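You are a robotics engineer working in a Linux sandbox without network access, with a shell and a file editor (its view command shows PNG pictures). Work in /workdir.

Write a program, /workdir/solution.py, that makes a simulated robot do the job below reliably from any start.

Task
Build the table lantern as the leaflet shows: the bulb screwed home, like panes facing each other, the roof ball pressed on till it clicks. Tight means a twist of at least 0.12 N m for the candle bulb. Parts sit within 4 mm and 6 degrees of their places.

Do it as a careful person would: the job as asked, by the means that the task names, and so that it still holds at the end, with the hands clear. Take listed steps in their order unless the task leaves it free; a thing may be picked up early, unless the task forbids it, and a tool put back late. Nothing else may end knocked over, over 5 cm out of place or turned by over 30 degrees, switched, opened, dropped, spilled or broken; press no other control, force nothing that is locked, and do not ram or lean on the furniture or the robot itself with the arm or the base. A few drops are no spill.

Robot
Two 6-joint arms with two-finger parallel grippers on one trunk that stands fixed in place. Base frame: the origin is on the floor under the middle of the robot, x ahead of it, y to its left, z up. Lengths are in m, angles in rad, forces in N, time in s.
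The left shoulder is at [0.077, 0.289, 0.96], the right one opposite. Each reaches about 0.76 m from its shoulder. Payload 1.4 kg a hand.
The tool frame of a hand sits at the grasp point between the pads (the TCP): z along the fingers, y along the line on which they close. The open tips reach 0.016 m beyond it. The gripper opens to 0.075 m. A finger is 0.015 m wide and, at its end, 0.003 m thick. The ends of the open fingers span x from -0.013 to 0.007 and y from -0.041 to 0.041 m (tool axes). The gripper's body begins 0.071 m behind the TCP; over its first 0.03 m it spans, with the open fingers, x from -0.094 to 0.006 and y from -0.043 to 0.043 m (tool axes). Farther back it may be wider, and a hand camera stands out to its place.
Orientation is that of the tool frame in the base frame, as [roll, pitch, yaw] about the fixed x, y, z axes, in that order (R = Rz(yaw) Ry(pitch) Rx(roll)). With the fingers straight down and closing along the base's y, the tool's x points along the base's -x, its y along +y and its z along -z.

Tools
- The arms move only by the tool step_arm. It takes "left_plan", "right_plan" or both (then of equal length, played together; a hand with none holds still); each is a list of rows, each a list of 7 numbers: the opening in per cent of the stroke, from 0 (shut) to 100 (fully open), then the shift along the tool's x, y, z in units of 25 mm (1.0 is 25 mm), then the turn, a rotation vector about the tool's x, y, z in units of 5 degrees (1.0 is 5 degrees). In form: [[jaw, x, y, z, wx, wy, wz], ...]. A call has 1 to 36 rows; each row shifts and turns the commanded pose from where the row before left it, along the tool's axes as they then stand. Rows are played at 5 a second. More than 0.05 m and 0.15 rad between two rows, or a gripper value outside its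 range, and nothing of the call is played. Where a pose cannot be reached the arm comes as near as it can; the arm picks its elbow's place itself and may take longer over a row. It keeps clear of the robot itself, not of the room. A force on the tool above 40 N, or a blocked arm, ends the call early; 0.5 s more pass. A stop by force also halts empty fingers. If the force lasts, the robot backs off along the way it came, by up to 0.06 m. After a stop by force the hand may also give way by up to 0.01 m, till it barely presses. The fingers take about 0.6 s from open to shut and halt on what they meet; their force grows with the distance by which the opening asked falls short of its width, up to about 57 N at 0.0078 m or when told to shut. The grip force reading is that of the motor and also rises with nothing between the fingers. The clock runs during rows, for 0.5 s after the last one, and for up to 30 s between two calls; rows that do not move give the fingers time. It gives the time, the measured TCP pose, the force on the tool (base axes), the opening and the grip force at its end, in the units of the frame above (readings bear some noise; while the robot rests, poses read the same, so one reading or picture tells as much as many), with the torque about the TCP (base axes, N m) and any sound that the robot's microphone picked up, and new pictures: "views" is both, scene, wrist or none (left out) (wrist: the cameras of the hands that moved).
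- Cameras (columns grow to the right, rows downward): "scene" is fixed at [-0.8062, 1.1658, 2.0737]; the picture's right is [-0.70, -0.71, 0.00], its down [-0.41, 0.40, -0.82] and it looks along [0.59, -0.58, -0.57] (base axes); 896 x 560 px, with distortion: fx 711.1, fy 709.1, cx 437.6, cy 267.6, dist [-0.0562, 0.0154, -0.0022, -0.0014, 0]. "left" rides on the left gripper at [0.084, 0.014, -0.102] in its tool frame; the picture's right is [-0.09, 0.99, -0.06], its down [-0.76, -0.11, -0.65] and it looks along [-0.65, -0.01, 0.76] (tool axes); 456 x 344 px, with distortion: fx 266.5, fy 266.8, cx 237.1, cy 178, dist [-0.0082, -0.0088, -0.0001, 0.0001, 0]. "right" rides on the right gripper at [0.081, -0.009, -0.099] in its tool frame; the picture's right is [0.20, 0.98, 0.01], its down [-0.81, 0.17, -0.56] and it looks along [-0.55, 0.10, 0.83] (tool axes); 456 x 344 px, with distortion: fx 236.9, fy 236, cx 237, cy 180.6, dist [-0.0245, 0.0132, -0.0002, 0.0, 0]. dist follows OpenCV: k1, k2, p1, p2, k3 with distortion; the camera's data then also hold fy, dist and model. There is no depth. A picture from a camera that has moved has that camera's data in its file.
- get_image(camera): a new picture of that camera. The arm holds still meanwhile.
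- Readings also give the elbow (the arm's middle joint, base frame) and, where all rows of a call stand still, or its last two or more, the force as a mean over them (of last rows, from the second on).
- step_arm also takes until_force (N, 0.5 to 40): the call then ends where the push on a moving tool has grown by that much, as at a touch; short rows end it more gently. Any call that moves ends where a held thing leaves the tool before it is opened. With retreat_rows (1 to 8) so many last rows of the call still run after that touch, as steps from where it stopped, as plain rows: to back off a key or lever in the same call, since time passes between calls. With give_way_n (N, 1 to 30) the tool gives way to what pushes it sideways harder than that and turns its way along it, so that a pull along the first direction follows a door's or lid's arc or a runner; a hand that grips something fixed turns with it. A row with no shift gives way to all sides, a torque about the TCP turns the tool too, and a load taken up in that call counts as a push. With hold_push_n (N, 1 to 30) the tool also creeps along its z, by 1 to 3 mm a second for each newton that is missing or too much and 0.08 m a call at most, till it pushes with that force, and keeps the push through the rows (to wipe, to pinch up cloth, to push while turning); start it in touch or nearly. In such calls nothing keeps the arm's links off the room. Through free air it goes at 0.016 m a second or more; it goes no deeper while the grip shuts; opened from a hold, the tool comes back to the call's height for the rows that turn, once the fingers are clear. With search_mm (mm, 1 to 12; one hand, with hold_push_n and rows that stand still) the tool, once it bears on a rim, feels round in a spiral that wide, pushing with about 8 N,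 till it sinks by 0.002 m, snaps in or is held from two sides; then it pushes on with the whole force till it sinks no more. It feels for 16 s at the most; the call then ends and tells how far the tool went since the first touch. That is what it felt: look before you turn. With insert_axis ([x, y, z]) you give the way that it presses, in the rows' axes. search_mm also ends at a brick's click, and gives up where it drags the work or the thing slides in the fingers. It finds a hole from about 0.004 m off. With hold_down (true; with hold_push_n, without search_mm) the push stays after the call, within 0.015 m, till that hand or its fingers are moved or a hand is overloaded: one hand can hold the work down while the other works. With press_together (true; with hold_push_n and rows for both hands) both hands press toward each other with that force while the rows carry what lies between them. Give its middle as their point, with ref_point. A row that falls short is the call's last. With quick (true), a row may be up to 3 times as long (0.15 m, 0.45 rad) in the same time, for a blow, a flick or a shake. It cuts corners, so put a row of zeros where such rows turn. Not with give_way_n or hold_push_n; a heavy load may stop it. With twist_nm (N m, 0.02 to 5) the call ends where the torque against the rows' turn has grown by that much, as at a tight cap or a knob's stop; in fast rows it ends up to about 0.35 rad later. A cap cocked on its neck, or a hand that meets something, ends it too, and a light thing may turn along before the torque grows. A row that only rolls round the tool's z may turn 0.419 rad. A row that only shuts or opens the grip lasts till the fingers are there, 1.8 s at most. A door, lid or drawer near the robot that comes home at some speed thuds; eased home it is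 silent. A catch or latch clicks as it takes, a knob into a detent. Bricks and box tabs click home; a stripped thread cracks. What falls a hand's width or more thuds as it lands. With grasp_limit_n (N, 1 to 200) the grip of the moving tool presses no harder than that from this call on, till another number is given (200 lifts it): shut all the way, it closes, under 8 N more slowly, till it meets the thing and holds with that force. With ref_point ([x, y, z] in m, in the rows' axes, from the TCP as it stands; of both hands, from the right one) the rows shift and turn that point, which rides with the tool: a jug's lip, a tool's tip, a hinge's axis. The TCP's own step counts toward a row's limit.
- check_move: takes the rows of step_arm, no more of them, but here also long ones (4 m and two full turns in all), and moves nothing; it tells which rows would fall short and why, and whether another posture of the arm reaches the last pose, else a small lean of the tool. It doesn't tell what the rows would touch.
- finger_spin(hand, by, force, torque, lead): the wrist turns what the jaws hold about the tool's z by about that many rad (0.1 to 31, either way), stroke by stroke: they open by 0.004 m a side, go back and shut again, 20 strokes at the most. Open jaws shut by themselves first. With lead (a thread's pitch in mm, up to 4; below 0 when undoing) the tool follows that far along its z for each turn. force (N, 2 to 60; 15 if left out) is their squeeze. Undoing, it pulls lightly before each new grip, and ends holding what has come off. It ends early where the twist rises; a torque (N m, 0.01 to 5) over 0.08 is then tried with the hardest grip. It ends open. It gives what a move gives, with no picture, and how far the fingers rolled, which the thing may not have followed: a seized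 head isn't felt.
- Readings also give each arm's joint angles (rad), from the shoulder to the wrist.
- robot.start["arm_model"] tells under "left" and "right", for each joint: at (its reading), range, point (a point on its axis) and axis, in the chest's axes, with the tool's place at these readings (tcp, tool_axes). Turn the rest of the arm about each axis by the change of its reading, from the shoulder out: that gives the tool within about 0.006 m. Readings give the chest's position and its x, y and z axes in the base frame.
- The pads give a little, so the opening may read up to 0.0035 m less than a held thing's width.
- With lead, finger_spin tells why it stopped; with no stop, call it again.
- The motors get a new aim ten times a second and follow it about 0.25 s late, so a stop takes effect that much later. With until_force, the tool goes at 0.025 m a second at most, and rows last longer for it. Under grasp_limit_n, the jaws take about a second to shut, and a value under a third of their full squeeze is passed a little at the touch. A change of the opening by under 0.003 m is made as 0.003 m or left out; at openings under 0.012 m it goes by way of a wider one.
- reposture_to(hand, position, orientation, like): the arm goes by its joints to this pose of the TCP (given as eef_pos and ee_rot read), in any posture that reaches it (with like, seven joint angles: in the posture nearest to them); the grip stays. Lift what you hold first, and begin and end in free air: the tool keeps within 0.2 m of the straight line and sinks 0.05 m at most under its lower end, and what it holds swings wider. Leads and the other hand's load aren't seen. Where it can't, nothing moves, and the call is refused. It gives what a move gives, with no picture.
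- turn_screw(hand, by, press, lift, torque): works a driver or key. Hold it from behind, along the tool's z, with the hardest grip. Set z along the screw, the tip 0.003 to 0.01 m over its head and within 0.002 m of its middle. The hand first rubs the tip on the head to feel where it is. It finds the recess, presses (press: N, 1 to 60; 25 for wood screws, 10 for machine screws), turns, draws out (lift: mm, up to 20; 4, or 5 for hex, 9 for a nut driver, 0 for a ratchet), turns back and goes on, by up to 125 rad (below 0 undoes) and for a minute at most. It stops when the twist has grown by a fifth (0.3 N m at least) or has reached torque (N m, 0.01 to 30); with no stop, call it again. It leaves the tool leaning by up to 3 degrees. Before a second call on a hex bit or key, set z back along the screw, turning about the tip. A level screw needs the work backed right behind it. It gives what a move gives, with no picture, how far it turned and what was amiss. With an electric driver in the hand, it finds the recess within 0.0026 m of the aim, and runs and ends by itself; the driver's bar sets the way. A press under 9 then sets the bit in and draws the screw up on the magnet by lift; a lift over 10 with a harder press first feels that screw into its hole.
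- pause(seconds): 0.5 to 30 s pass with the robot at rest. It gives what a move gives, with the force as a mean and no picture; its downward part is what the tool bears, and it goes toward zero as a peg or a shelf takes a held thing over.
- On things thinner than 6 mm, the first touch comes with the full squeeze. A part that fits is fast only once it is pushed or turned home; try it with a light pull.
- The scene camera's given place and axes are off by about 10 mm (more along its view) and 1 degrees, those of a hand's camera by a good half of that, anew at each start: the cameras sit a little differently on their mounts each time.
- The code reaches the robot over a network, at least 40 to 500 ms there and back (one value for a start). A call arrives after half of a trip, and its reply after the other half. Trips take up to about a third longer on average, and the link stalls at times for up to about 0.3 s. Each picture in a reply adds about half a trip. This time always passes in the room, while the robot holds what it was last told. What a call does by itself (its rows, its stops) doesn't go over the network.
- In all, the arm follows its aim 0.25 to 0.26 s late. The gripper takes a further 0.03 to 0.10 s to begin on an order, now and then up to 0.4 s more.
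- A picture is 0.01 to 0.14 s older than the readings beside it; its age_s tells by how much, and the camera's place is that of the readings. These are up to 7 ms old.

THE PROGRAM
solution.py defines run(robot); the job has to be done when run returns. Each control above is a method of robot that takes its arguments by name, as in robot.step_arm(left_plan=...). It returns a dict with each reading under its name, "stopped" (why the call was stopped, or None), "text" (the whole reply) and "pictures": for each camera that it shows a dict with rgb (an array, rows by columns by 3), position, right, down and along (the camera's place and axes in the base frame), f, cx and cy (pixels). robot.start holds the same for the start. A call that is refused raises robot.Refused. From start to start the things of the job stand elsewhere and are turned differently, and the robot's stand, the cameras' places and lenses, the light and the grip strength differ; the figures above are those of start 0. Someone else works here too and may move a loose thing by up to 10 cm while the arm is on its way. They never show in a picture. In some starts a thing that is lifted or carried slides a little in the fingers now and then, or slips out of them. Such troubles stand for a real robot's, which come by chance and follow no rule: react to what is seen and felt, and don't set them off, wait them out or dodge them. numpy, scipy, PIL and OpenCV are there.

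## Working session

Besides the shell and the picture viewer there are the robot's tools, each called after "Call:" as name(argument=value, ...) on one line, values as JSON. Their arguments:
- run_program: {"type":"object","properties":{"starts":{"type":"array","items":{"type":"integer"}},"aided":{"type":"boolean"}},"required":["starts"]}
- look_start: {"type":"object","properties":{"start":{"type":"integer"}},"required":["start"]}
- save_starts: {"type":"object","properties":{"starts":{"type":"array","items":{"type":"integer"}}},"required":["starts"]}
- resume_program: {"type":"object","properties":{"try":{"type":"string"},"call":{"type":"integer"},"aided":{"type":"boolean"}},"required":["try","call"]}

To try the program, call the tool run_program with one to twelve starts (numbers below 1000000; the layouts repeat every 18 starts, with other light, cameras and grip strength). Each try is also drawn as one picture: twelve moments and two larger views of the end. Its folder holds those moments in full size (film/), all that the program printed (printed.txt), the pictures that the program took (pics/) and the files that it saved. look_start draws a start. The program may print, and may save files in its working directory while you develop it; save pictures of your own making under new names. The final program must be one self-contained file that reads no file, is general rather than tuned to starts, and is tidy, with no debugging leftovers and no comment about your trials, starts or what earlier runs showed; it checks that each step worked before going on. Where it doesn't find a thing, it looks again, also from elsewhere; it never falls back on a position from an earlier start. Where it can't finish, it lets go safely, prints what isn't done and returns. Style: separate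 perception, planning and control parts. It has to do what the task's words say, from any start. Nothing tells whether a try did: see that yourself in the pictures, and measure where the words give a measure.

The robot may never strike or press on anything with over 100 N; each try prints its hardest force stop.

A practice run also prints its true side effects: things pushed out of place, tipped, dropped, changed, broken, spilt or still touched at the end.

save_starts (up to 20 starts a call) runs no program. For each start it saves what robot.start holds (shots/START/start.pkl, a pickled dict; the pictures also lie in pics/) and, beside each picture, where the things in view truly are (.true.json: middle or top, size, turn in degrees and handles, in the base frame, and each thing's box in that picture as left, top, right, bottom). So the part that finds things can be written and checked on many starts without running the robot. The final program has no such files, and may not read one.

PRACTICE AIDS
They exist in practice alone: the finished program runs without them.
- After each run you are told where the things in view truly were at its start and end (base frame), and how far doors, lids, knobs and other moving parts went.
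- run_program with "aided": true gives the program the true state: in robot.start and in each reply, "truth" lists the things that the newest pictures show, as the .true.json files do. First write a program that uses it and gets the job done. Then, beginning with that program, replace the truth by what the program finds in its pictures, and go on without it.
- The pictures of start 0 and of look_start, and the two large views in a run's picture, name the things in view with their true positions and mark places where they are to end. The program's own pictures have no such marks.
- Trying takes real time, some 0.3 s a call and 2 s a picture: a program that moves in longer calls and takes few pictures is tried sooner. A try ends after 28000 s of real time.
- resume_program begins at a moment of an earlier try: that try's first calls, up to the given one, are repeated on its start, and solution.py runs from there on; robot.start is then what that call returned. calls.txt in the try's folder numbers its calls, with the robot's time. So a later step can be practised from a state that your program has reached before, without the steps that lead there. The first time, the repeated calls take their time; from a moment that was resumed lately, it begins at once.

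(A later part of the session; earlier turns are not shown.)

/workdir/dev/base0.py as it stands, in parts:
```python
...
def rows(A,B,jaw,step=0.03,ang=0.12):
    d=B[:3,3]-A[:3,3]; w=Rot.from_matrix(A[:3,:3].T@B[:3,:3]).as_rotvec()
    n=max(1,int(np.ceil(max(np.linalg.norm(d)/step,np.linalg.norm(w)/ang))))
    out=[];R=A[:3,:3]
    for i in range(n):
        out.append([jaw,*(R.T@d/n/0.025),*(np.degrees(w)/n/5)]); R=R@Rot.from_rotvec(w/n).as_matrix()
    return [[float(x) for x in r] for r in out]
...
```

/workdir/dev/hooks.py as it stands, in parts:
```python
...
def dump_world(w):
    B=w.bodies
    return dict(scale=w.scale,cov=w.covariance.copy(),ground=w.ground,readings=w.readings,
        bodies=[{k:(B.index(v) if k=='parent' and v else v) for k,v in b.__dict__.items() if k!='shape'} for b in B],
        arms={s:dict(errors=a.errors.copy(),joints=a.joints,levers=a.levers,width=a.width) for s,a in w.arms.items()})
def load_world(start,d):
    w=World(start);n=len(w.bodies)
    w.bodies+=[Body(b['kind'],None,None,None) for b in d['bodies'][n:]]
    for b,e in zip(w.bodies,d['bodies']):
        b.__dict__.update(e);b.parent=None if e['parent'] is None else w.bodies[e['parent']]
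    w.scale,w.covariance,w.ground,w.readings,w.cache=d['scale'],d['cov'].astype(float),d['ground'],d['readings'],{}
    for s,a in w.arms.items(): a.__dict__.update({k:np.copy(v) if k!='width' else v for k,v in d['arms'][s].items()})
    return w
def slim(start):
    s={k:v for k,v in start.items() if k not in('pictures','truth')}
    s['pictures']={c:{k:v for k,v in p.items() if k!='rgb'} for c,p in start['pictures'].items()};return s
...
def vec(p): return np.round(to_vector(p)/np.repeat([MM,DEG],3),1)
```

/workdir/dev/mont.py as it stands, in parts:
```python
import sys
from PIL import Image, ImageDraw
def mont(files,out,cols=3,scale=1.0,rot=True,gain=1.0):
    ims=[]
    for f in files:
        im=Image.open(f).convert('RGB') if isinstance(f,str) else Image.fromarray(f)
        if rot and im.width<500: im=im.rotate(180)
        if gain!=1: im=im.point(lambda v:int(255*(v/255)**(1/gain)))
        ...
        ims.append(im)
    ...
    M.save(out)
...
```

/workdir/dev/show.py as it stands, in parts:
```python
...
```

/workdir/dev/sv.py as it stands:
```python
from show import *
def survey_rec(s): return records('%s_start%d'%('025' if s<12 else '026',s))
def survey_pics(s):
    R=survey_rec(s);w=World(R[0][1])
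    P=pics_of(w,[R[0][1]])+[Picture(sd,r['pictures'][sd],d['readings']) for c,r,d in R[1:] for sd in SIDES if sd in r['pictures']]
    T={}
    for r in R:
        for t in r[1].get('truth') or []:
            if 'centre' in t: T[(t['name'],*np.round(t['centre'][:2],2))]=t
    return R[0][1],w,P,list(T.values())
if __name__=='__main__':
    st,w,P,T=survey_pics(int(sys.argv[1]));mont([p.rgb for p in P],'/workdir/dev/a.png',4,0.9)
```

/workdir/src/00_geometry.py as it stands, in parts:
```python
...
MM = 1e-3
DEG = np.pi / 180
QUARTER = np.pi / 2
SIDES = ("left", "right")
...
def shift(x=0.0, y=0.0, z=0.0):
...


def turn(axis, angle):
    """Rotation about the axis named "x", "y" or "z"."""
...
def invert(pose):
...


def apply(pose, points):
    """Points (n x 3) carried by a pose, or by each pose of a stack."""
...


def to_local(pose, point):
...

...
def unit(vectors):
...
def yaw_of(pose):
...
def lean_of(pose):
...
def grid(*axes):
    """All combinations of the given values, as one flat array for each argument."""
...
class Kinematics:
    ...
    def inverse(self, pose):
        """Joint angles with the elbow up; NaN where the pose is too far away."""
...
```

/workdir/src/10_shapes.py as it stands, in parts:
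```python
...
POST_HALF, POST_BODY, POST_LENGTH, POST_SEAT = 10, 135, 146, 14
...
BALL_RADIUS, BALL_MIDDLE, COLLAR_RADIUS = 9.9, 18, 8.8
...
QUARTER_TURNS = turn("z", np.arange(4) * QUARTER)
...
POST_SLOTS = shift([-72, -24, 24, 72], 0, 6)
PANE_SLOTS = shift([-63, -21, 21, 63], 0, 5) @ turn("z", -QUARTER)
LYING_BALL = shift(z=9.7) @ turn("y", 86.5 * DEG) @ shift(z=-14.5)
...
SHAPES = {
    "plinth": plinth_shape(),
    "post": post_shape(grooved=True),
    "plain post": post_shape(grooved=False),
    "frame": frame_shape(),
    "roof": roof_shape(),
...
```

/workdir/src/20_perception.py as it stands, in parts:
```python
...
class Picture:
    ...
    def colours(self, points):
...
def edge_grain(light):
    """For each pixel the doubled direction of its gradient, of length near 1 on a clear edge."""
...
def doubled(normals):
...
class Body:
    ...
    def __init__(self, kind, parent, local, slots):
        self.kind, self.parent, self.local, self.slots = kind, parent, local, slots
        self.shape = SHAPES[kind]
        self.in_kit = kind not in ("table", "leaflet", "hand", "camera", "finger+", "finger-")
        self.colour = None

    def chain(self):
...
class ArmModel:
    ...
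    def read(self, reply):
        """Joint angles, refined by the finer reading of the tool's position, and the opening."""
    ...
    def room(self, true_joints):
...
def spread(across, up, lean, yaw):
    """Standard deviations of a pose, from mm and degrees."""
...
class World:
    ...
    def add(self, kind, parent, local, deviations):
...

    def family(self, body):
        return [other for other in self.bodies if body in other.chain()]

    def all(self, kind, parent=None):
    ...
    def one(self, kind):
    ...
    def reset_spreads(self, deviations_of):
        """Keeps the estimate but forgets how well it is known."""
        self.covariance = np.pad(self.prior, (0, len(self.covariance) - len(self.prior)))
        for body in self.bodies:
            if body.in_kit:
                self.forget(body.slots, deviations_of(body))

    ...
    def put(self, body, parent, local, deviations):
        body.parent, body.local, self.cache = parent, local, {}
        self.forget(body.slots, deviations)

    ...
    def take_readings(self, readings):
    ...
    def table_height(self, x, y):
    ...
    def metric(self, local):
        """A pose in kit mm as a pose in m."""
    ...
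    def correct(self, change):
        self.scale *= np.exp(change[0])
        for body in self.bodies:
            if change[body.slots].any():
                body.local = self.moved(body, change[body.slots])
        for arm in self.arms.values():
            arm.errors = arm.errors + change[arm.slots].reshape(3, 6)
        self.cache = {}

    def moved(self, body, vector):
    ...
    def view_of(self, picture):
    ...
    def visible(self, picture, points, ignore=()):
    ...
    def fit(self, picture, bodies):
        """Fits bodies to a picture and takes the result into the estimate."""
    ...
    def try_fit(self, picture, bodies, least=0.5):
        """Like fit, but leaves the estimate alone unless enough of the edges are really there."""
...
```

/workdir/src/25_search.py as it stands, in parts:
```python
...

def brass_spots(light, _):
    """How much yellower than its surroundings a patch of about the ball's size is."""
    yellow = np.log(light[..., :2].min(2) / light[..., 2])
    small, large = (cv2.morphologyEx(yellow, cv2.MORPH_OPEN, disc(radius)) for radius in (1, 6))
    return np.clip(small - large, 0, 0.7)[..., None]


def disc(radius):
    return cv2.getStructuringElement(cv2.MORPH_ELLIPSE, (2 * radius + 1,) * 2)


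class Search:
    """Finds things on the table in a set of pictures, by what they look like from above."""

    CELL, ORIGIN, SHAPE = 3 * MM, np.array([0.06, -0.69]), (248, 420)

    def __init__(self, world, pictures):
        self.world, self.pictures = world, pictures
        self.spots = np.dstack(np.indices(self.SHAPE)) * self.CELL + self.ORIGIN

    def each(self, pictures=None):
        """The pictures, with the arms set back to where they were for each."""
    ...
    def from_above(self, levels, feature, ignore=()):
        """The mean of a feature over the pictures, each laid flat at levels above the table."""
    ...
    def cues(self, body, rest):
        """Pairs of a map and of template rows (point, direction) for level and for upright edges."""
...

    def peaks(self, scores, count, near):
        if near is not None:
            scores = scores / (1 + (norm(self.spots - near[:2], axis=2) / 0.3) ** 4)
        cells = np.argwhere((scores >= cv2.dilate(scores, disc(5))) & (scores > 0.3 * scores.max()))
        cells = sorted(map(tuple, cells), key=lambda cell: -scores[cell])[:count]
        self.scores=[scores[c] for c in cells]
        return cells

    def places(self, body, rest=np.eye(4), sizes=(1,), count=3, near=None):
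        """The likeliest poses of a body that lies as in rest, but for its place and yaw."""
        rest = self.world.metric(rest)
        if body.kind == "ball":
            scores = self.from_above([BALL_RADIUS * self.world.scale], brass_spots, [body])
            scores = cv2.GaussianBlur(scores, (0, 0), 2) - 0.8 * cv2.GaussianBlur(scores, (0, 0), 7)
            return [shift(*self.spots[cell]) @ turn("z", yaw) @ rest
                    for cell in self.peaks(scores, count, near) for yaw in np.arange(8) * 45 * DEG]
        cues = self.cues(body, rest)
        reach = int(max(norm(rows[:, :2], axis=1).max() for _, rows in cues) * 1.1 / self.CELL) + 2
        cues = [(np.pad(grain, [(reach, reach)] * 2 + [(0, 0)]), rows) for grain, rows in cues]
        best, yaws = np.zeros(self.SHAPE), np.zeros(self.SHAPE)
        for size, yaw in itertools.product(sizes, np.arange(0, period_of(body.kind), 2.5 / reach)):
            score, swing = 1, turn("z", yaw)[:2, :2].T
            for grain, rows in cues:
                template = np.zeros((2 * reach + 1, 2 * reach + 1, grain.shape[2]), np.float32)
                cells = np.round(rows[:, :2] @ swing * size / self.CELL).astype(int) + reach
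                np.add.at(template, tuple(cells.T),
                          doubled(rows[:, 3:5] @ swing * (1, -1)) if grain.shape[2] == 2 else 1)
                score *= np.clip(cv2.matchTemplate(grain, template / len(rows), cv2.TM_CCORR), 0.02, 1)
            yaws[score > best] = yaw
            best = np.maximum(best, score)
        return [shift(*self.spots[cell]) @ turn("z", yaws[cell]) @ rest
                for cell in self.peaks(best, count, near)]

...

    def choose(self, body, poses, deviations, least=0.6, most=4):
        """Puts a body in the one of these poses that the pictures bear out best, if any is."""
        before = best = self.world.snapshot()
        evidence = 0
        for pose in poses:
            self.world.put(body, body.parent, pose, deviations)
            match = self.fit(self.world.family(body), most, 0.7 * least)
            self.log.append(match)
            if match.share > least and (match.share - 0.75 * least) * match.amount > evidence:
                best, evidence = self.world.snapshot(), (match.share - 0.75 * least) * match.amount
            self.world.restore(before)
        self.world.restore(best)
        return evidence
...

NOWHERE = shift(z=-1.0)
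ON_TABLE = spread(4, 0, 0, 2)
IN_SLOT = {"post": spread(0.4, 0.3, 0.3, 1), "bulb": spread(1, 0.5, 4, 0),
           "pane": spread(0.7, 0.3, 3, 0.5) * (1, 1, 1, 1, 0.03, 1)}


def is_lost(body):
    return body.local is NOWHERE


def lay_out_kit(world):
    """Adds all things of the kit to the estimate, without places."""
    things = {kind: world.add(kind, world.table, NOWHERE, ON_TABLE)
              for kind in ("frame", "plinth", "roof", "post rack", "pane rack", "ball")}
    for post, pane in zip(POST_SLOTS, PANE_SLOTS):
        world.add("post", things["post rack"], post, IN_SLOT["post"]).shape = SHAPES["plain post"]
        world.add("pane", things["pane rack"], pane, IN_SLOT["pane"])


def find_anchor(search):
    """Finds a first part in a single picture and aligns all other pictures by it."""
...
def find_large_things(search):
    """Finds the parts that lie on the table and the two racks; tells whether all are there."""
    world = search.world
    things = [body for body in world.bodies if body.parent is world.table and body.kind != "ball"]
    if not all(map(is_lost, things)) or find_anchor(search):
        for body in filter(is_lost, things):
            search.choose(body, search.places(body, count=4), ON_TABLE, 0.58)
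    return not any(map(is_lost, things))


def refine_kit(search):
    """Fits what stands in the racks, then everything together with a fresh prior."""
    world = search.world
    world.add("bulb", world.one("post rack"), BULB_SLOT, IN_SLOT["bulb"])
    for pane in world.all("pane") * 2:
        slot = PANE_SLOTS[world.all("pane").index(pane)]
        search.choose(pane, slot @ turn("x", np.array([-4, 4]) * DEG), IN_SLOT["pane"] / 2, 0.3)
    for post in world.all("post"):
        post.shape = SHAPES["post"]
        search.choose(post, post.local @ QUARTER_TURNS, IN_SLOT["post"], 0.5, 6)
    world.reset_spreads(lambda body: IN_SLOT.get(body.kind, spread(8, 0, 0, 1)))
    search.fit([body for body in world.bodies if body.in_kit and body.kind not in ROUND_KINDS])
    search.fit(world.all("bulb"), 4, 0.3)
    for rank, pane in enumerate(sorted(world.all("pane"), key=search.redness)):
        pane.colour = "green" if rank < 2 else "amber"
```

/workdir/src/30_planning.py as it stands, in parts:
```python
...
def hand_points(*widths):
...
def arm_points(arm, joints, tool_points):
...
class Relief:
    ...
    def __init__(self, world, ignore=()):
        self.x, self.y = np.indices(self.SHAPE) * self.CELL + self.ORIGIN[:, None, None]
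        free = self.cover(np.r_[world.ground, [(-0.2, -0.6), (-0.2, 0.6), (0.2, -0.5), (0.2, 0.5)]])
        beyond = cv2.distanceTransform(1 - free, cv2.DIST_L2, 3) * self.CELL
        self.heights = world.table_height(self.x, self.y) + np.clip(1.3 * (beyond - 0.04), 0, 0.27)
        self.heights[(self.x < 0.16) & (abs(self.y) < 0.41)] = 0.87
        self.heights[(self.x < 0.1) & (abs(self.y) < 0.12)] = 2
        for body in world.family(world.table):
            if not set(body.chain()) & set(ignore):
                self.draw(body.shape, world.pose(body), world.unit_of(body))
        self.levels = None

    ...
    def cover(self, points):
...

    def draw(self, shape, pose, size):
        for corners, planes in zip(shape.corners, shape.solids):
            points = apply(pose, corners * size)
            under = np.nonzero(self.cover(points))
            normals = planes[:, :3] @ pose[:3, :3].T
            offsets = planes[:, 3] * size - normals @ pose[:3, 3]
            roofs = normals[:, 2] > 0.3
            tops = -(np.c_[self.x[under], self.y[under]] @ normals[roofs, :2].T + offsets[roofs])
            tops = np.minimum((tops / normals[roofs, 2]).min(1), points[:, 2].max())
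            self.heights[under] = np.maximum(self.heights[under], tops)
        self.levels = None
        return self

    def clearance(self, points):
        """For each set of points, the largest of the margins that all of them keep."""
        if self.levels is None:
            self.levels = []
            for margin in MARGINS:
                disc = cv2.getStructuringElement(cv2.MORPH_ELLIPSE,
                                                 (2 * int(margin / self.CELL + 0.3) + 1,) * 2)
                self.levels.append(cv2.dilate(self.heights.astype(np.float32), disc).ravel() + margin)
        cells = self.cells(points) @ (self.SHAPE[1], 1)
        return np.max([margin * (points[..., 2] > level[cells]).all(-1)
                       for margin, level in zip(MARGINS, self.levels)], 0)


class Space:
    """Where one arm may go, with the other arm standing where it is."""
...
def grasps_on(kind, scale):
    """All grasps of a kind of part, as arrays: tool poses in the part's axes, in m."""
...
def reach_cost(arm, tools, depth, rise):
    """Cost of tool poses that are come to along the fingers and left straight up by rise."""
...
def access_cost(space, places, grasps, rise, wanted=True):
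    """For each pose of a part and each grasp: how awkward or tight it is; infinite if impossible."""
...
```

```bash
cd /workdir && python - <<'E'
p='/workdir/src/25_search.py';s=open(p).read()
a=s.index("def brass_spots");b=s.index("def disc(")
s=s[:a]+'''def brass_and_grain(light, _):
    """How much a small patch gleams and is yellower than its surroundings, and the edge grain."""
    def opened(image, radius):
        return cv2.morphologyEx(image, cv2.MORPH_OPEN, disc(radius))

    yellow, bright = np.log(light[..., :2].min(2) / light[..., 2]), np.log(light.sum(2))
    gleam = np.minimum(cv2.dilate(bright - opened(bright, 3), disc(3)), 1)
    return np.dstack([gleam * np.clip(opened(yellow, 1) - opened(yellow, 6), 0, 0.4), edge_grain(light)])


'''+s[b:]
a=s.index("    def peaks(");b=s.index("        cues = self.cues(body, rest)")
s=s[:a]+'''    def peaks(self, scores, count, least):
        cells = np.argwhere((scores >= cv2.dilate(scores, disc(5))) & (scores > least))
        cells = sorted(map(tuple, cells), key=lambda cell: -scores[cell])[:count]
        self.scores=[scores[c] for c in cells]
        return cells

    def ball_places(self, ball):
        """Poses of the ball, lying or standing, at the roundest brass spot among the kit."""
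        maps = self.from_above([BALL_RADIUS * self.world.scale], brass_and_grain, [ball])
        near, wide = (cv2.GaussianBlur(maps[..., 0], (0, 0), blur) for blur in (2, 7))
        offsets = np.dstack(np.indices((15, 15))) - 7
        ring = doubled(unit(offsets)[..., ::-1]) * np.exp(-(norm(offsets, axis=2, keepdims=True) - 4) ** 2 / 2)
        roundness = correlate(maps[..., 1:], ring / 60)
        scores = np.maximum(near - 0.8 * wide, 0) * roundness
        scores /= 1 + (norm(self.spots - self.world.ground.mean(0), axis=2) / 0.45) ** 6
        rests = np.r_[turn("z", np.arange(12) * 30 * DEG) @ LYING_BALL, [np.eye(4)]]
        return [pose for cell in self.peaks(scores, 3, 0.002)[:1]
                for pose in shift(*self.spots[cell]) @ self.world.metric(rests)]

    def places(self, body, rest=np.eye(4), sizes=(1,), count=4):
        """The likeliest poses of a body that lies as in rest, but for its place and yaw."""
        rest = self.world.metric(rest)
'''+s[b:]
s=s.replace("        cues = [(np.pad(grain, [(reach, reach)] * 2 + [(0, 0)]), rows) for grain, rows in cues]\n","")
s=s.replace("np.clip(cv2.matchTemplate(grain, template / len(rows), cv2.TM_CCORR), 0.02, 1)","np.maximum(correlate(grain, template / len(rows)), 0.02)")
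s=s.replace("self.peaks(best, count, near)]","self.peaks(best, count, 0.3 * best.max())]").replace("search.places(body, count=4)","search.places(body)")
s=s.replace('''class Search:''','''def correlate(image, template):
    padded = np.pad(image, [(len(template) // 2,) * 2] * 2 + [(0, 0)])
    return cv2.matchTemplate(padded, template.astype(np.float32), cv2.TM_CCORR)


class Search:''')
s=s.replace('''

NOWHERE = shift(z=-1.0)
''','''
    def groove_turns(self, post):
        """By how many quarter turns a post's dark grooves lie off their estimated faces."""
        z, y = grid(np.linspace(25, 130, 22), [-6, 0, 6])
        evidence = np.array([0, 0, 0.3, 0.3])
        for picture in self.each():
            view = self.world.view_of(picture)
            for face, pose in enumerate(self.world.pose(post) @ QUARTER_TURNS):
                points = apply(pose, np.c_[0 * y + POST_HALF, y, z] * self.world.scale)
                seen = self.world.visible(picture, points).reshape(-1, 3).all(1)
                if seen.sum() >= 5:
                    eye = to_local(pose, view[:3, 3]) - (0, 0, 0.08)
                    pixels_wide = min(0.02 * picture.focal[0] * unit(eye[:2])[0] / norm(eye), 20)
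                    shades = np.log(picture.colours(apply(invert(view), points)).mean(1) + 5)
                    darkness = np.median(shades.reshape(-1, 3)[seen] @ (0.5, -1, 0.5))
                    evidence[face] += max(pixels_wide - 5, 0) * np.clip(darkness - 0.18, -0.2, 0.2)
        return int(np.argmax(np.roll(evidence, 2) + np.roll(evidence, 1)))


''')
a=s.index("def is_lost");b=s.index("def lay_out_kit")
s=s[:a]+s[b:]
s=s.replace("world.add(kind, world.table, NOWHERE, ON_TABLE)","world.add(kind, world.table, np.eye(4), ON_TABLE)")
s=s.replace('''    for post, pane in zip(POST_SLOTS''','''    for body in things.values():
        body.lost = True
    for post, pane in zip(POST_SLOTS''')
s=s.replace('''    if not all(map(is_lost, things)) or find_anchor(search):
        for body in filter(is_lost, things):
            search.choose(body, search.places(body), ON_TABLE, 0.58)
    return not any(map(is_lost, things))''','''    if not all(body.lost for body in things) or find_anchor(search):
        for body in things:
            if body.lost:
                search.choose(body, search.places(body), ON_TABLE, 0.58)
    return not any(body.lost for body in things)''')
a=s.index('''    for pane in world.all("pane") * 2''');b=s.index("    world.reset_spreads")
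s=s[:a]+'''    rack = world.one("pane rack")
    for rack_places in (rack.local @ shift(x=np.array([-4, 0, 4]) * MM), []):
        search.choose(rack, rack_places, spread(2, 0, 0, 1), 0.3, 8, alone=True)
        for pane, slot in zip(world.all("pane"), PANE_SLOTS):
            search.choose(pane, slot @ turn("x", np.array([-3, 3]) * DEG), IN_SLOT["pane"] / 3, 0.3)
    for post in world.all("post"):
        post.shape = SHAPES["post"]
        world.put(post, post.parent, post.local @ QUARTER_TURNS[search.groove_turns(post)], IN_SLOT["post"])
'''+s[b:]
s=s.replace("least=0.6, most=4):","least=0.6, most=4, alone=False):").replace("self.fit(self.world.family(body), most,","self.fit([body] if alone else self.world.family(body), most,")
s+='''    for body in world.placed():
        if body.parent is world.table:
            world.note_ground(body)
'''
open(p,'w').write(s)
p='/workdir/src/20_perception.py';s=open(p).read()
s=s.replace("        self.colour = None\n","        self.colour, self.lost = None, False\n").replace('"table", "leaflet", ','"table", ')
s=s.replace('''    def family(self''','''    def placed(self):
        return [body for body in self.bodies if not any(link.lost for link in body.chain())]

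    def note_ground(self, body):
        """Where a thing stands, there is table."""
        corners = apply(self.pose(body), np.concatenate(body.shape.corners) * self.scale)
        points = np.r_[self.ground, corners[:, :2]]
        self.ground = points[ConvexHull(points).vertices]

    def family(self''')
s=s.replace("body.parent, body.local, self.cache = parent, local, {}","body.parent, body.local, body.lost, self.cache = parent, local, False, {}")
s=s.replace('''        for body in self.bodies:
            if body.shape.solids and''','''        for body in self.placed():
            if body.shape.solids and''')
s=s.replace('''            if change[body.slots].any():
                body.local = self.moved(body, change[body.slots])''','''            body.local = self.moved(body, change[body.slots])''')
open(p,'w').write(s)
p='/workdir/src/30_planning.py';s=open(p).read()
a=s.index("        free = self.cover(np.r_[world.ground");b=s.index("        self.heights[(self.x < 0.16)")
s=s[:a]+'''        beside_kit = self.distance_from(world.ground)
        behind_kit = self.distance_from(np.r_[world.ground, [(-0.2, -0.6), (-0.2, 0.6), (0.2, -0.5), (0.2, 0.5)]])
        self.heights = (world.table_height(self.x, self.y) + np.clip(1.3 * (beside_kit - 0.04), 0, 0.1)
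                        + np.clip(1.3 * (behind_kit - 0.1), 0, 0.17))
'''+s[b:]
s=s.replace('''        for body in world.family(world.table):
            if not set(body.chain()) & set(ignore):''','''        for body in world.placed():
            if world.table in body.chain() and not set(body.chain()) & set(ignore):''')
s=s.replace('''    def draw(self''','''    def distance_from(self, points):
        return cv2.distanceTransform(1 - self.cover(points), cv2.DIST_L2, 3) * self.CELL

    def draw(self''')
s=s.replace('''                disc = cv2.getStructuringElement(cv2.MORPH_ELLIPSE,
                                                 (2 * int(margin / self.CELL + 0.3) + 1,) * 2)
                self.levels.append(cv2.dilate(self.heights.astype(np.float32), disc).ravel() + margin)''','''                grown = cv2.dilate(self.heights.astype(np.float32), disc(int(margin / self.CELL + 0.3)))
                self.levels.append(grown.ravel() + margin)''')
open(p,'w').write(s)
E
cat > dev/t10.py <<'E'
from sv import *
def L(): 
    s=' '.join('%.2f'%m[0] for m in Search.log);Search.log.clear();return s
for s in map(int,sys.argv[1:]):
    st,w,P,T=survey_pics(s);t0=time.time();P=[P[i] for i in (2,3,9,10,8,15,13,6,4,11,5,12,7,14,0,1)]
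    S=Search(w,P)
    for p in S.each(): w.try_fit(p,w.arms[p.side].fingers)
    lay_out_kit(w);ok=find_large_things(S);refine_kit(S);L()
    ball=w.one('ball');tb=[t for t in T if t['name']=='roof ball'][0];S.choose(ball,S.ball_places(ball),np.array([0.2*MM,2*MM,2*MM,12*DEG,0,0]),0.3,6)
    print(s,ok,'%.0fs'%(time.time()-t0),[round(yaw_of(b.local)/QUARTER)%4 for b in w.all('post')],np.array([vec(invert(q)@b.local)[3] for b,q in zip(w.all('pane'),PANE_SLOTS)]),'ball',np.array(S.scores)*100,L(),round(np.arctan2(ball.local[1,2],ball.local[0,2])/DEG),tb['yaw'],tb['size'])
    pickle.dump(dump_world(w),open(f'/workdir/dev/worlds/w{s}.pkl','wb'))
E
cd dev; mkdir -p worlds; rm -f fit*.pkl; (python t10.py 0 1 2 3 4 5 6 7 8 > /tmp/a.txt 2>&1 & python t10.py 9 10 11 12 13 14 15 16 17 > /tmp/b.txt 2>&1; wait); cat /tmp/a.txt /tmp/b.txt
```

```text
0 True 22s [3, 0, 2, 3] [ 3.1 -2.8 -2.8  3.1] ball [5.78 1.21 0.87] 0.45 0.47 0.66 0.49 0.40 0.49 0.54 0.50 0.66 0.61 0.41 0.44 0.57 -119 -45.0 [0.02, 0.02, 0.027]
1 True 22s [3, 0, 2, 3] [2.9 2.9 2.9 2.9] ball [2.8  0.86 0.75] 0.46 0.43 0.44 0.43 0.50 0.41 0.42 0.44 0.53 0.68 0.47 0.57 0.46 -83 178.0 [0.021, 0.021, 0.029]
2 True 29s [3, 0, 2, 3] [-3.1  2.8  2.7 -3.1] ball [4.11 1.51 0.87] 0.45 0.44 0.52 0.66 0.63 0.52 0.44 0.40 0.41 0.44 0.50 0.44 0.47 90 -121.0 [0.02, 0.02, 0.028]
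3 True 23s [3, 0, 2, 3] [ 3.1 -2.9 -2.8  3. ] ball [5.06 0.89 0.82] 0.38 0.39 0.35 0.44 0.34 0.37 0.56 0.52 0.53 0.54 0.38 0.40 0.51 -92 112.0 [0.022, 0.022, 0.03]
4 True 23s [3, 0, 2, 3] [ 3.  -2.8 -2.8  2.9] ball [3.78 1.27 1.13] 0.49 0.45 0.41 0.35 0.52 0.77 0.60 0.47 0.39 0.44 0.52 0.56 0.44 148 -112.0 [0.021, 0.021, 0.029]
5 True 23s [3, 0, 2, 2] [-3.   2.8  2.9 -2.9] ball [3.61 1.17 0.84] 0.67 0.50 0.42 0.50 0.56 0.49 0.42 0.51 0.54 0.57 0.82 0.69 0.39 -59 45.0 [0.019, 0.019, 0.026]
6 True 24s [3, 0, 2, 3] [ 2.8 -2.9 -3.   3.2] ball [4.27 1.02 0.91] 0.47 0.43 0.38 0.42 0.49 0.44 0.37 0.52 0.51 0.62 0.60 0.60 0.38 -86 37.0 [0.021, 0.021, 0.029]
7 True 23s [3, 0, 2, 3] [ 3.  -2.9 -2.8  3.1] ball [3.51 0.75 0.66] 0.44 0.39 0.61 0.62 0.47 0.41 0.38 0.36 0.33 0.41 0.41 0.38 0.42 59 -12.0 [0.02, 0.02, 0.028]
8 True 26s [3, 0, 2, 3] [ 3.  -2.9 -2.9  2.8] ball [3.55 0.74 0.68] 0.39 0.33 0.48 0.53 0.43 0.44 0.39 0.38 0.37 0.39 0.41 0.43 0.37 87 40.0 [0.021, 0.021, 0.028]
9 True 23s [3, 0, 2, 2] [-2.9 -2.9 -3.1 -2.9] ball [3.8 1.  0.9] 0.41 0.41 0.40 0.45 0.35 0.47 0.43 0.40 0.45 0.56 0.54 0.53 0.38 -94 -129.0 [0.022, 0.022, 0.03]
10 True 23s [3, 0, 2, 3] [-3.   2.9  2.9 -3. ] ball [5.62 1.   0.78] 0.42 0.38 0.34 0.41 0.48 0.48 0.48 0.41 0.39 0.33 0.42 0.49 0.46 -30 -105.0 [0.02, 0.02, 0.027]
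11 True 21s [3, 0, 2, 3] [-2.8  2.9  2.7 -3.1] ball [5.94 0.96 0.85] 0.42 0.45 0.41 0.45 0.52 0.62 0.50 0.50 0.46 0.46 0.42 0.39 0.51 150 -101.0 [0.019, 0.019, 0.027]
12 True 22s [3, 0, 2, 3] [-3.2  2.9  2.9 -3. ] ball [3.31 0.63 0.63] 0.66 0.79 0.56 0.60 0.55 0.49 0.47 0.41 0.38 0.35 0.38 0.52 0.50 26 -84.0 [0.02, 0.02, 0.028]
13 True 23s [3, 0, 2, 3] [-2.9  2.8  2.7 -2.9] ball [5.08 0.66 0.65] 0.45 0.67 0.66 0.47 0.42 0.45 0.47 0.47 0.39 0.41 0.45 0.38 0.36 34 -38.0 [0.022, 0.022, 0.03]
14 True 23s [3, 0, 2, 3] [ 2.9 -2.9 -2.8 -2.8] ball [6.1  1.08 0.56] 0.40 0.30 0.54 0.43 0.42 0.54 0.43 0.46 0.51 0.39 0.38 0.50 0.50 62 -43.0 [0.02, 0.02, 0.027]
15 True 23s [3, 0, 2, 3] [ 3.1 -2.8 -2.8  3. ] ball [3.49 0.92 0.71] 0.47 0.49 0.51 0.53 0.48 0.58 0.58 0.65 0.57 0.65 0.59 0.48 0.48 -147 -37.0 [0.022, 0.022, 0.03]
16 True 23s [3, 0, 2, 3] [2.7 2.7 2.8 2.8] ball [3.55 1.17 0.75] 0.34 0.52 0.54 0.47 0.36 0.33 0.43 0.32 0.44 0.44 0.36 0.51 0.38 63 -123.0 [0.019, 0.019, 0.026]
17 True 25s [3, 0, 2, 3] [-3.   3.   2.9 -3. ] ball [3.41 0.95 0.85] 0.39 0.52 0.59 0.54 0.55 0.50 0.46 0.41 0.47 0.42 0.44 0.36 0.50 64 -37.0 [0.021, 0.021, 0.029]
```

```bash
cd /workdir/dev && cat >> sv.py <<'E'
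def world_of(s):
    f=f'/workdir/dev/worlds/s{s}.pkl'
    if not os.path.exists(f): pickle.dump(slim(survey_rec(s)[0][1]),open(f,'wb'))
    w=load_world(pickle.load(open(f,'rb')),pickle.load(open(f'/workdir/dev/worlds/w{s}.pkl','rb')))
    w.take_readings({h:(np.array([-0.35,0,1.6,1.25,1.57,0]),0.02) for h in SIDES});return w
E
cat > t13.py <<'E'
from sv import *
for s in map(int,sys.argv[1:]):
    w=world_of(s);o=[]
    for b in w.all('plinth')+w.all('post')+w.all('pane')+w.all('bulb')+w.all('roof'):
        g=grasps_on(b.kind,w.scale);t=(np.pi-lean_of(w.pose(b)@g.pose))/DEG;r=b.kind[:2]+':'
        for side in SIDES:
            c=access_cost(Space(w,side,[b]),w.pose(b)[None],g,0.03)[0];ok=np.isfinite(c)
            if ok.any(): r+='%s%d/%d'%(side[0].upper(),t[ok].min(),ok.sum())
        o.append(r)
    print(s,*o)
E
(python t13.py 0 1 2 3 4 5 6 7 8 > /tmp/a.txt 2>&1 & python t13.py 9 10 11 12 13 14 15 16 17 > /tmp/b.txt 2>&1; wait); cat /tmp/a.txt /tmp/b.txt; python -c "
from sv import *
w=world_of(0);k=w.arms['left'].kinematics;print(k.links*1e3,k.low,k.high,k.tool,k.signs,w.arms['right'].kinematics.signs)"
```

```text
0 pl:L0/56R29/13 po:L0/57R6/25 po:L0/62R30/24 po:L0/65R44/20 po:L0/52R52/9 pa:L22/113R2/401 pa:L37/51R3/328 pa:L44/24R3/137 pa:L44/23R2/185 bu:L1/15R10/11 ro:L24/6R0/25
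1 pl:L39/7R0/50 po:L0/64R14/46 po:L0/61R21/33 po:L0/50R29/26 po:L0/34R37/17 pa:R3/315 pa:R3/370 pa:L59/11R3/398 pa:L44/48R3/382 bu:L0/35R0/23 ro:L29/6R0/15
2 pl: po:L0/67R22/45 po:L0/53R29/29 po:L7/34R44/21 po:L22/2R52/16 pa:R2/214 pa:R3/152 pa:R3/380 pa:L67/19R2/412 bu:L1/43R1/31 ro:L50/3R0/22
3 pl:L29/8R29/16 po:L0/70R21/49 po:L0/61R29/29 po:L0/43R37/16 po:L7/28R52/5 pa:L44/71R2/418 pa:L67/9R3/354 pa:R8/45 pa:R2/177 bu:L1/40R1/30 ro:L29/6R0/24
4 pl:L0/20R29/14 po:L0/63R21/32 po:L0/64R29/29 po:L0/53R37/14 po:L0/44R52/6 pa:L37/95R2/424 pa:L52/32R3/347 pa:L59/7R8/29 pa:L67/4R2/163 bu:L0/33R0/22 ro:L19/10R0/20
5 pl:L19/12R0/68 po:L0/63R7/55 po:L0/56R14/36 po:L0/48R22/27 po:L0/29R29/12 pa:R2/250 pa:R3/244 pa:L67/2R3/378 pa:L52/35R2/399 bu:L1/25R1/20 ro:L40/4R0/10
6 pl:L0/23R39/5 po:L0/70R30/25 po:L0/68R37/25 po:L0/63R52/11 po:L0/49R67/4 pa:L30/109R2/403 pa:L45/39R3/280 pa:L52/15 pa:L59/12 bu:L1/24R18/11 ro:L0/15R0/22
7 pl:L0/33R19/28 po:L0/65R22/35 po:L0/64R29/25 po:L0/53R37/16 po:L0/36R44/5 pa:L37/65R2/407 pa:L52/17R3/369 pa:L67/7R3/227 pa:L75/3R2/209 bu:L0/25R0/15 ro:L30/7R0/20
8 pl:R0/61 po:L7/39R0/83 po:L7/44R0/81 po:L22/19R0/73 po:L22/10R0/54 pa:R2/229 pa:R8/166 pa:R8/108 pa:R7/96 bu:L1/17R1/36 ro:R0/27
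9 pl:L39/6R29/11 po:L14/49R67/8 po:L22/28R67/8 po:L29/15R67/5 po:R67/1 pa:R2/174 pa:R2/175 pa:L2/218R2/173 pa:L2/387R2/171 bu:L1/42 ro:L0/12R0/4
10 pl: po:L7/60R59/10 po:L7/49R59/10 po:L29/33R59/12 po:L67/1R59/11 pa:R2/136 pa:R3/132 pa:R3/185 pa:L2/406R2/182 bu:L1/45 ro:L0/14R0/6
11 pl:R19/20 po:L0/55R22/36 po:L7/38R29/25 po:L22/12R44/14 po:R52/7 pa:R7/11 pa: pa:R3/262 pa:R2/417 bu:L1/26R1/22 ro:R0/25
12 pl:R0/67 po:L37/27R44/17 po:L44/10R44/16 po:R44/19 po:R44/13 pa:R2/132 pa:R3/127 pa:R3/167 pa:R2/154 bu:L1/26R40/8 ro:L0/13R0/7
13 pl:L29/7R0/48 po:L0/67R0/63 po:L0/58R22/40 po:L0/41R29/20 po:L14/19R37/11 pa:R2/303 pa:R3/292 pa:L67/10R3/407 pa:L52/59R2/397 bu:L1/42R1/32 ro:L35/5R0/13
14 pl:L0/37R29/16 po:L0/64R14/42 po:L0/61R30/22 po:L0/52R44/13 po:L0/36R52/5 pa:L37/89R2/391 pa:L52/35R3/349 pa:L60/16R3/255 pa:L74/4R22/5 bu:L0/28R9/11 ro:L24/8R0/24
15 pl:L19/20R0/25 po:L0/66R22/35 po:L0/66R29/30 po:L0/53R37/17 po:L0/39R52/10 pa:L37/83R2/420 pa:L52/27R3/355 pa:L67/1R3/84 pa:R2/203 bu:L0/25R0/18 ro:L19/8R0/25
16 pl:L39/5R0/67 po:L0/59R0/68 po:L0/53R7/52 po:L0/44R14/30 po:L14/21R29/15 pa:R3/368 pa:R3/364 pa:R3/366 pa:R3/363 bu:L1/22R1/23 ro:L35/4R0/17
17 pl:L29/16R39/4 po:L7/63R74/5 po:L14/44R82/1 po:L29/27 po: pa:R2/102 pa:R3/115 pa:R3/156 pa:L2/362R2/171 bu:L1/43 ro:L0/27R0/17
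[[ 60.   300.   960.  ]
 [ 20.     0.     0.  ]
 [  0.05   0.   264.02]
 [245.     0.    59.97]
 [ 74.01   0.     0.  ]
 [  0.     0.     0.  ]] [-2.58 -1.54  0.03 -1.54  0.03 -2.06] [3.02 2.06 3.05 1.54 3.11 2.06] [[ 0.    0.    1.    0.17]
 [ 0.    1.    0.   -0.  ]
 [-1.    0.    0.   -0.04]
 [ 0.    0.    0.    1.  ]] [-1.  1.  1.  1.  1. -1.] [ 1.  1.  1.  1. -1.  1.]
```

```bash
cd /workdir/dev && cat > t14.py <<'E'
from sv import *
for s,k,i,side in ((2,'plinth',0,'right'),(10,'plinth',0,'right'),(11,'pane',1,'right'),(17,'post',3,'left'),(6,'pane',2,'right')):
    w=world_of(s);b=w.all(k)[i];g=grasps_on(k,w.scale);sp=Space(w,side,[b]);a=sp.arm;T=w.pose(b)@g.pose
    J=a.kinematics.inverse(T);r0=a.room(J)>0.03;ok=np.isfinite(reach_cost(a,T,g.depth,0.03));print(s,k,w.pose(b)[:3,3],r0.sum(),ok.sum(),a.errors[0]/DEG)
    pts=hand_points(g.width.max()+0.012);rows=[]
    for j in np.flatnonzero(ok):
        P=arm_points(a,J[j],pts);h=P[:,2]-sp.relief.heights[tuple(sp.relief.cells(P).T)];m=h.argmin()
        rows.append((h[m]*1e3,(np.pi-lean_of(T[j]))/DEG,np.arctan2(T[j,1,2],T[j,0,2])/DEG,*P[m],*(pts[m]*1e3 if m<len(pts) else (9,9,9))))
    print(np.array(sorted(rows,reverse=True)[:4]))
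E
python t14.py; cat plot.py | head -20
```

```text
2 plinth [-0.01  0.    0.74] 74 70 [ 1.13 -0.64 -0.33  1.6   2.31 -2.19]
[[-1225.87    40.34  -164.91    -0.02     0.02     0.77     5.     -20.95    16.  ]
 [-1225.9     40.32  -179.81    -0.01     0.02     0.77     5.     -20.95    16.  ]
 [-1225.94    40.28   165.29    -0.01     0.02     0.77     5.     -20.95    16.  ]
 [-1225.94    39.66    15.04    -0.       0.02     0.77     5.      20.95    16.  ]]
10 plinth [0.01 0.   0.74] 74 69 [ 0.5  -1.02 -0.13  4.23  0.89  2.42]
[[-1226.01    40.32  -179.89     0.       0.02     0.77     5.     -20.51    16.  ]
 [-1226.04    40.3    165.21     0.01     0.02     0.77     5.     -20.51    16.  ]
 [-1226.07    40.25   150.3      0.01     0.02     0.77     5.     -20.51    16.  ]
 [-1226.08    39.67    15.09     0.02    -0.02     0.77     5.     -20.51    16.  ]]
11 pane [ 0.54 -0.33  0.76] 368 0 [ 0.5  -1.11 -0.94 -0.92 -2.38  0.32]
[]
17 post [0.67 0.18 0.74] 26 22 [ 0.59 -1.16 -0.95  1.96 -0.97  0.47]
[[-29.43  44.67 -37.22   0.55   0.27   0.86 110.     2.73 -96.55]
 [-45.22  52.17 -37.14   0.56   0.27   0.84 110.     2.73 -88.  ]
 [-45.93  44.67 -37.22   0.55   0.27   0.85 110.     2.73 -96.55]
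 [-50.51  37.18 -37.33   0.55   0.27   0.84 110.     2.73 -96.55]]
6 pane [ 0.53 -0.15  0.74] 321 8 [-0.19 -0.78 -0.14  2.16  0.89 -2.43]
[[  0.13  22.84 106.33   0.57  -0.19   0.86 -65.6   27.2  -44.4 ]
 [ -2.22  30.27 104.01   0.57  -0.19   0.86 -50.75  27.44 -45.  ]
 [ -7.81  30.27 104.01   0.57  -0.19   0.85 -47.31  29.84 -51.  ]
 [ -8.21  22.84 106.33   0.57  -0.19   0.85 -56.84  27.44 -45.  ]]
from lay import layout
import numpy as np,cv2
from mont import mont
K=330
def px(p): return (int((0.55-p[1])*K),int((0.85-p[0])*K))
def rect(im,c,sx,sy,yaw,col,th=1):
    R=np.array([[np.cos(yaw),-np.sin(yaw)],[np.sin(yaw),np.cos(yaw)]])
    cv2.polylines(im,[np.array([px(np.array(c[:2])+R@(a*sx/2,b*sy/2)) for a,b in((1,1),(-1,1),(-1,-1),(1,-1))])],True,col,th,cv2.LINE_AA)
def canvas(s):
    im=np.full((int(.9*K),int(1.3*K),3),255,np.uint8);rect(im,(0,0),.31,.76,0,(150,150,150))
    for y in(.3,-.3):
        for r in(.355,.47): cv2.circle(im,px((.06,y)),int(r*K),(200,200,255),1)
    for n,L in layout(s).items():
        for t in L:
            col={'lantern plinth':(120,60,0),'top frame':(0,0,255),'copper roof':(255,80,0),'roof ball':(255,0,255),'grooved post':(0,0,0),'lantern pane':(0,150,0),'candle bulb':(0,180,180)}.get(n,(170,170,170))
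            rect(im,t['centre'],t['size'][0],t['size'][1]*(0.6 if n=='leaflet' else 1),np.radians(t['yaw']),col,2 if n=='roof ball' else 1)
    cv2.putText(im,str(s),(5,20),0,.7,(0,0,0));return im
if __name__=='__main__': mont([canvas(s) for s in range(18)],'a.png',4,1,rot=False)
```

```bash
cd /workdir/dev && for f in e2 e3 e8 e9 e10; do echo "## $f"; cat $f.py; done; cat log.sh; grep -h "stopped\|twist" ../runs/01[5-7]*/log.txt | cut -c1-330 | tail -8
```

```text
## e2
def experiment(job,w,d):
    pass
    z=w.table_height()
    b,pl=w.one("bulb"),w.one("plinth")
    B=np.array([0.54,-0.075,z+0.01])
    d.jaws['right']=0.04
    for h,t,dz in ((-30,25,0.04),(-10,25,0.03),(20,20,0.09),(-45,30,0.03)):
        G=shift(*B)@shift(z=dz)@attitude(h*DEG,t*DEG)
        try: d.travel('right',G);job.look('right')
        except Setback as e: say(e)
    job.park('right')
    L=shift(z=HOLDER_TOP)@turn("z",np.arange(24)*15*DEG);plan=plan_transfer(w,b,w.pose(pl)@w.metric(L));job.pick(b,plan,0.035,15)
    G=shift(*w.pose(pl)[:3,3])@shift(z=(HOLDER_TOP+BULB_MIDDLE+20)*w.scale)
    d.travel("left",G@attitude(-20*DEG,0))
    for h,e in ((-20,30),(-75,30),(0,15)):
        job.park('right')
        d.travel('left',G@attitude(h*DEG,0));job.look('left',[b])
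        job.watch('right',apply(w.pose(b),np.array([(0,0,-3),(0,0,-10)])*w.scale),elevation=e*DEG,near=0.17)
        job.look('right',[b]);job.truth('bulb')
    checkpoint('bulb',job)
## e3
def experiment(job,w,d):
    b,pl=w.one("bulb"),w.one("plinth")
    d.travel('right',shift(0.26,-0.2,0.95)@attitude(55*DEG,25*DEG))
    C=shift(*w.pose(pl)[:2,3],d.tool('left')[2,3]-0.003)
    H=[h for h in range(-180,180,5) if w.arms['left'].room(d.posture('left',C@attitude(h*DEG,0)))>0.1];say(H[0],H[-1])
    for i in range(9):
        d.glide('left',C@attitude(20*DEG,0));say('err',vec(invert(C@attitude(20*DEG,0))@d.tool('left')))
        d.set_jaws('left',0,10)
        for h in (-20,-60,-100,-140):
            G=C@attitude(h*DEG,0);ok=d.glide('left',G,twist_nm=0.2);say('err',vec(invert(G)@d.tool('left')),d.lead('left')*1e3)
            if not ok: break
        d.set_jaws('left',0.048);job.look('right',[pl]);job.truth('bulb');job.truth('plinth')
        if not ok and job.__dict__.setdefault('stops',[]): break
        if not ok: job.stops.append(1)
    d.glide('left',shift(z=0.07)@d.tool('left'));checkpoint('screwed',job)
## e8
def experiment(job,w,d):
    pl=w.one('plinth');P=w.all('post');free=[2,3]
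    for b in [pl]+P[:2]: w.loosen(b,spread(1.5,0,0,1))
    for s in SIDES*2: job.look(s,[pl])
    for i in (2,3):
        b=P[i];side='left'
        L=np.array([post_seat(k) for k in free]);plan=plan_transfer(w,b,w.pose(pl)@w.metric(L),sides=['left']);k=free.pop(plan.goal)
        job.park('right');job.pick(b,plan,0.035)
        mouth=lambda:w.pose(pl)@w.metric(post_seat(k)@shift(z=PLINTH_TOP-POST_SEAT))
        d.travel(side,mouth()@shift(z=0.018)@invert(b.local));job.look(side,[b])
        job.watch('right',apply(mouth(),np.array([(0,0,3),(0,0,10)])*w.scale),elevation=30*DEG,near=0.19);job.look('right',[b])
        thread(job,side,b,mouth,SIDES)
        for z in (-.012,-.022,-.003,-.03,-.003,-.055,-.003,-.022) if i==2 else (-.012,-.024):
            lower(job,side,b,mouth()@shift(0.00,0.00,z))
            if z==-.003: job.look('right');job.truth('post');job.truth('plinth')
        job.release(side,b,pl,0.03);w.loosen(pl,spread(1.5,0,0,1));job.look('right',[pl]);job.look('left',[pl]);say('SEATED',*[vec(w.metric(p.local)/np.r_[1,1,1,w.scale*1e3]) for p in w.all('post',pl)]);job.truth('post');checkpoint('post_%d'%i,job)
## e9
def experiment(job,w,d):
    pl=w.one('plinth');P=w.all('post')
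    w.put(P[3],pl,post_seat(3),spread(.6,.2,.2,1))
    for b in (P[3],P[0]):
        plan=plan_transfer(w,b,w.pose(b)[None],sides=['left']);job.pick(b,plan,0.0)
        press(job,'left',w.pose(b)[:3,3],(10,20,30,0,-4,0))
        job.release('left',b,pl,0.03);w.loosen(pl,spread(1,0,0,1));job.look('left',[pl]);job.truth('post')
    job.park('left');checkpoint('posts',job)
    for b,ks in zip(w.all('pane'),([0,2],[0,2])):
        ks=[k for k in ks if k not in job.__dict__.setdefault('used',[])]
        L=np.array([pane_seat(k,f) for k in ks for f in (0,1)]);plan=plan_transfer(w,b,w.pose(pl)@w.metric(L),rise=0.135);side=plan.side;job.used.append(ks[plan.goal//2]);seat=L[plan.goal]
        job.park(other_side(side));job.pick(b,plan,0.035)
        mouth=lambda:w.pose(pl)@w.metric(seat@shift(z=POST_SEAT+POST_BODY-PLINTH_TOP))
        d.travel(side,mouth()@shift(z=0.02)@invert(b.local));w.loosen(b,spread(1,1,1,1),plan.grasp.pose[:3,3]);job.look(side,[pl,b])
        job.watch(other_side(side),apply(mouth(),np.array([(42,0,3),(-42,0,3),(0,0,20)])*w.scale),elevation=25*DEG,near=0.19);job.look(other_side(side),[pl,b]);checkpoint('pane_over%d'%len(job.used),job)
        thread(job,side,b,mouth,SIDES)
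        for z in (-.04,-.08,-.105,-.12): lower(job,side,b,mouth()@shift(z=z))
        press(job,side,w.pose(b)[:3,3],(5,15,25,0,-4,0));job.look(other_side(side),[b]);job.truth('pane')
        lower(job,side,b,mouth()@shift(z=-.12))
        job.release(side,b,pl,0.04);w.loosen(pl,spread(1,0,0,1));job.look('right',[pl]);job.look('left',[pl]);say('SEATED',vec(w.metric(invert(seat)@b.local)));job.truth('pane');checkpoint('pane_%d'%len(job.used),job)
## e10
def experiment(job,w,d):
    pl=w.one('plinth');P=w.all('pane')
    for b in P[:2]:
        L=min([pane_seat(k,f) for k in range(4) for f in (0,1)],key=lambda s:norm(s-b.local));w.put(b,pl,L,spread(.5,.1,.3,.3))
    for b in P[2:]:
        ks=[k for k in (1,3) if k not in job.__dict__.setdefault('used',[])]
        L=np.array([pane_seat(k,f) for k in ks for f in (0,1)]);plan=plan_transfer(w,b,w.pose(pl)@w.metric(L),rise=0.135);side=plan.side;say(plan);job.used.append(ks[plan.goal//2]);seat=L[plan.goal]
        job.park(other_side(side));job.pick(b,plan,0.03)
        mouth=lambda:w.pose(pl)@w.metric(seat@shift(z=POST_SEAT+POST_BODY-PLINTH_TOP))
        d.travel(side,mouth()@shift(z=0.02)@invert(b.local));w.loosen(b,spread(1,1,1,1),plan.grasp.pose[:3,3]);job.look(side,[pl,b])
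        job.watch(other_side(side),apply(mouth(),np.array([(42,0,3),(-42,0,3),(0,0,20)])*w.scale),elevation=25*DEG,near=0.19);job.look(other_side(side),[pl,b])
        thread(job,side,b,mouth,SIDES)
        for z in (-.1,-.12): lower(job,side,b,mouth()@shift(z=z))
        job.release(side,b,pl,0.04);w.loosen(pl,spread(1,0,0,1));job.look('right',[pl]);job.look('left',[pl]);say('SEATED',vec(w.metric(invert(seat)@b.local)));job.truth('pane');checkpoint('pane_%d'%(2+len(job.used)),job)
    for kind,z,rise,name in (('frame',POST_SEAT+POST_BODY,11,'top frame'),('roof',POST_SEAT+POST_BODY+FRAME_HEIGHT-8,8,'copper roof')):
        b=w.one(kind);L=shift(z=z)@turn('z',np.arange(4)*QUARTER);plan=plan_transfer(w,b,w.pose(pl)@w.metric(L));side=plan.side;seat=L[plan.goal]
        job.park(other_side(side));job.pick(b,plan,0.03)
        mouth=lambda:w.pose(pl)@w.metric(seat@shift(z=rise))
        d.travel(side,mouth()@shift(z=0.05)@invert(b.local));w.loosen(b,spread(1,1,1,1),plan.grasp.pose[:3,3]);job.look(side,[pl,b])
        job.watch(other_side(side),apply(mouth(),np.c_[CORNERS*64,[8]*4]*w.scale),elevation=10*DEG,near=0.2);job.look(other_side(side),[pl,b]);checkpoint(kind+'_over',job)
        d.glide(side,mouth()@shift(z=0.018)@invert(b.local))
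        try: thread(job,side,b,mouth,SIDES,tries=3)
        except Setback: pass
        lower(job,side,b,mouth()@shift(z=-rise*MM-0.006));job.truth(name)
        job.release(side,b,pl,0.02);w.loosen(pl,spread(1,0,0,1));job.look('right',[pl]);job.look('left',[pl]);say('SEATED',vec(w.metric(invert(seat)@b.local)));job.truth(name);checkpoint(kind,job)
#!/bin/sh
# last run's log
cut -c1-${W:-200} $(ls -d /workdir/runs/* | tail -1)/log.txt
[159]    . step_arm l 11 {'twist_nm': 0.2} t458 [344.5 -23.7 837. ] [-3.0, 4.3, 0.3] [-0.03, 0.03, 0.06] w31.7 8.0
[160]    . step_arm l 11 {'twist_nm': 0.2} t461 [344.5 -22.7 837.6] [2.8, -3.2, -0.7] [-0.08, -0.01, 0.06] w31.7 8.5
[161]    . step_arm l 11 {'twist_nm': 0.2} t464 [345.4 -21.9 838.5] [7.1, -7.7, 0.4] [0.03, 0.13, 0.1] w31.7 7.8
[162]    . step_arm l 11 {'twist_nm': 0.2} t467 [347.4 -21.6 838.7] [3.1, -3.6, 0.3] [-0.05, 0.0, 0.09] w31.7 7.7
[168]    . step_arm l 11 {'twist_nm': 0.2} t486 [344.5 -23.6 836.3] [-4.7, 4.5, 0.1] [-0.14, -0.06, 0.08] w32.0 12.6
[169]    . step_arm l 11 {'twist_nm': 0.2} t490 [344.7 -22.9 837.1] [2.4, -2.9, -0.1] [-0.04, 0.06, 0.23] w31.7 10.6
[170]    . step_arm l 12 {'twist_nm': 0.2} t495 [345.2 -22.7 837.3] [-1.2, 2.5, 0.3] [0.01, 0.11, -0.09] w32.6 10.9 stopped in row 9 (left hand): the torque grew by the amount asked; the commanded pose is now the measured one
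[175]    . step_arm l 11 {'twist_nm': 0.2} t508 [346.9 -25.2 835.3] [0.4, -1.0, 0.6] [0.01, 0.03, -0.05] w32.3 10.1 stopped in row 4 (left hand): the torque grew by the amount asked; the commanded pose is now the measured one
```

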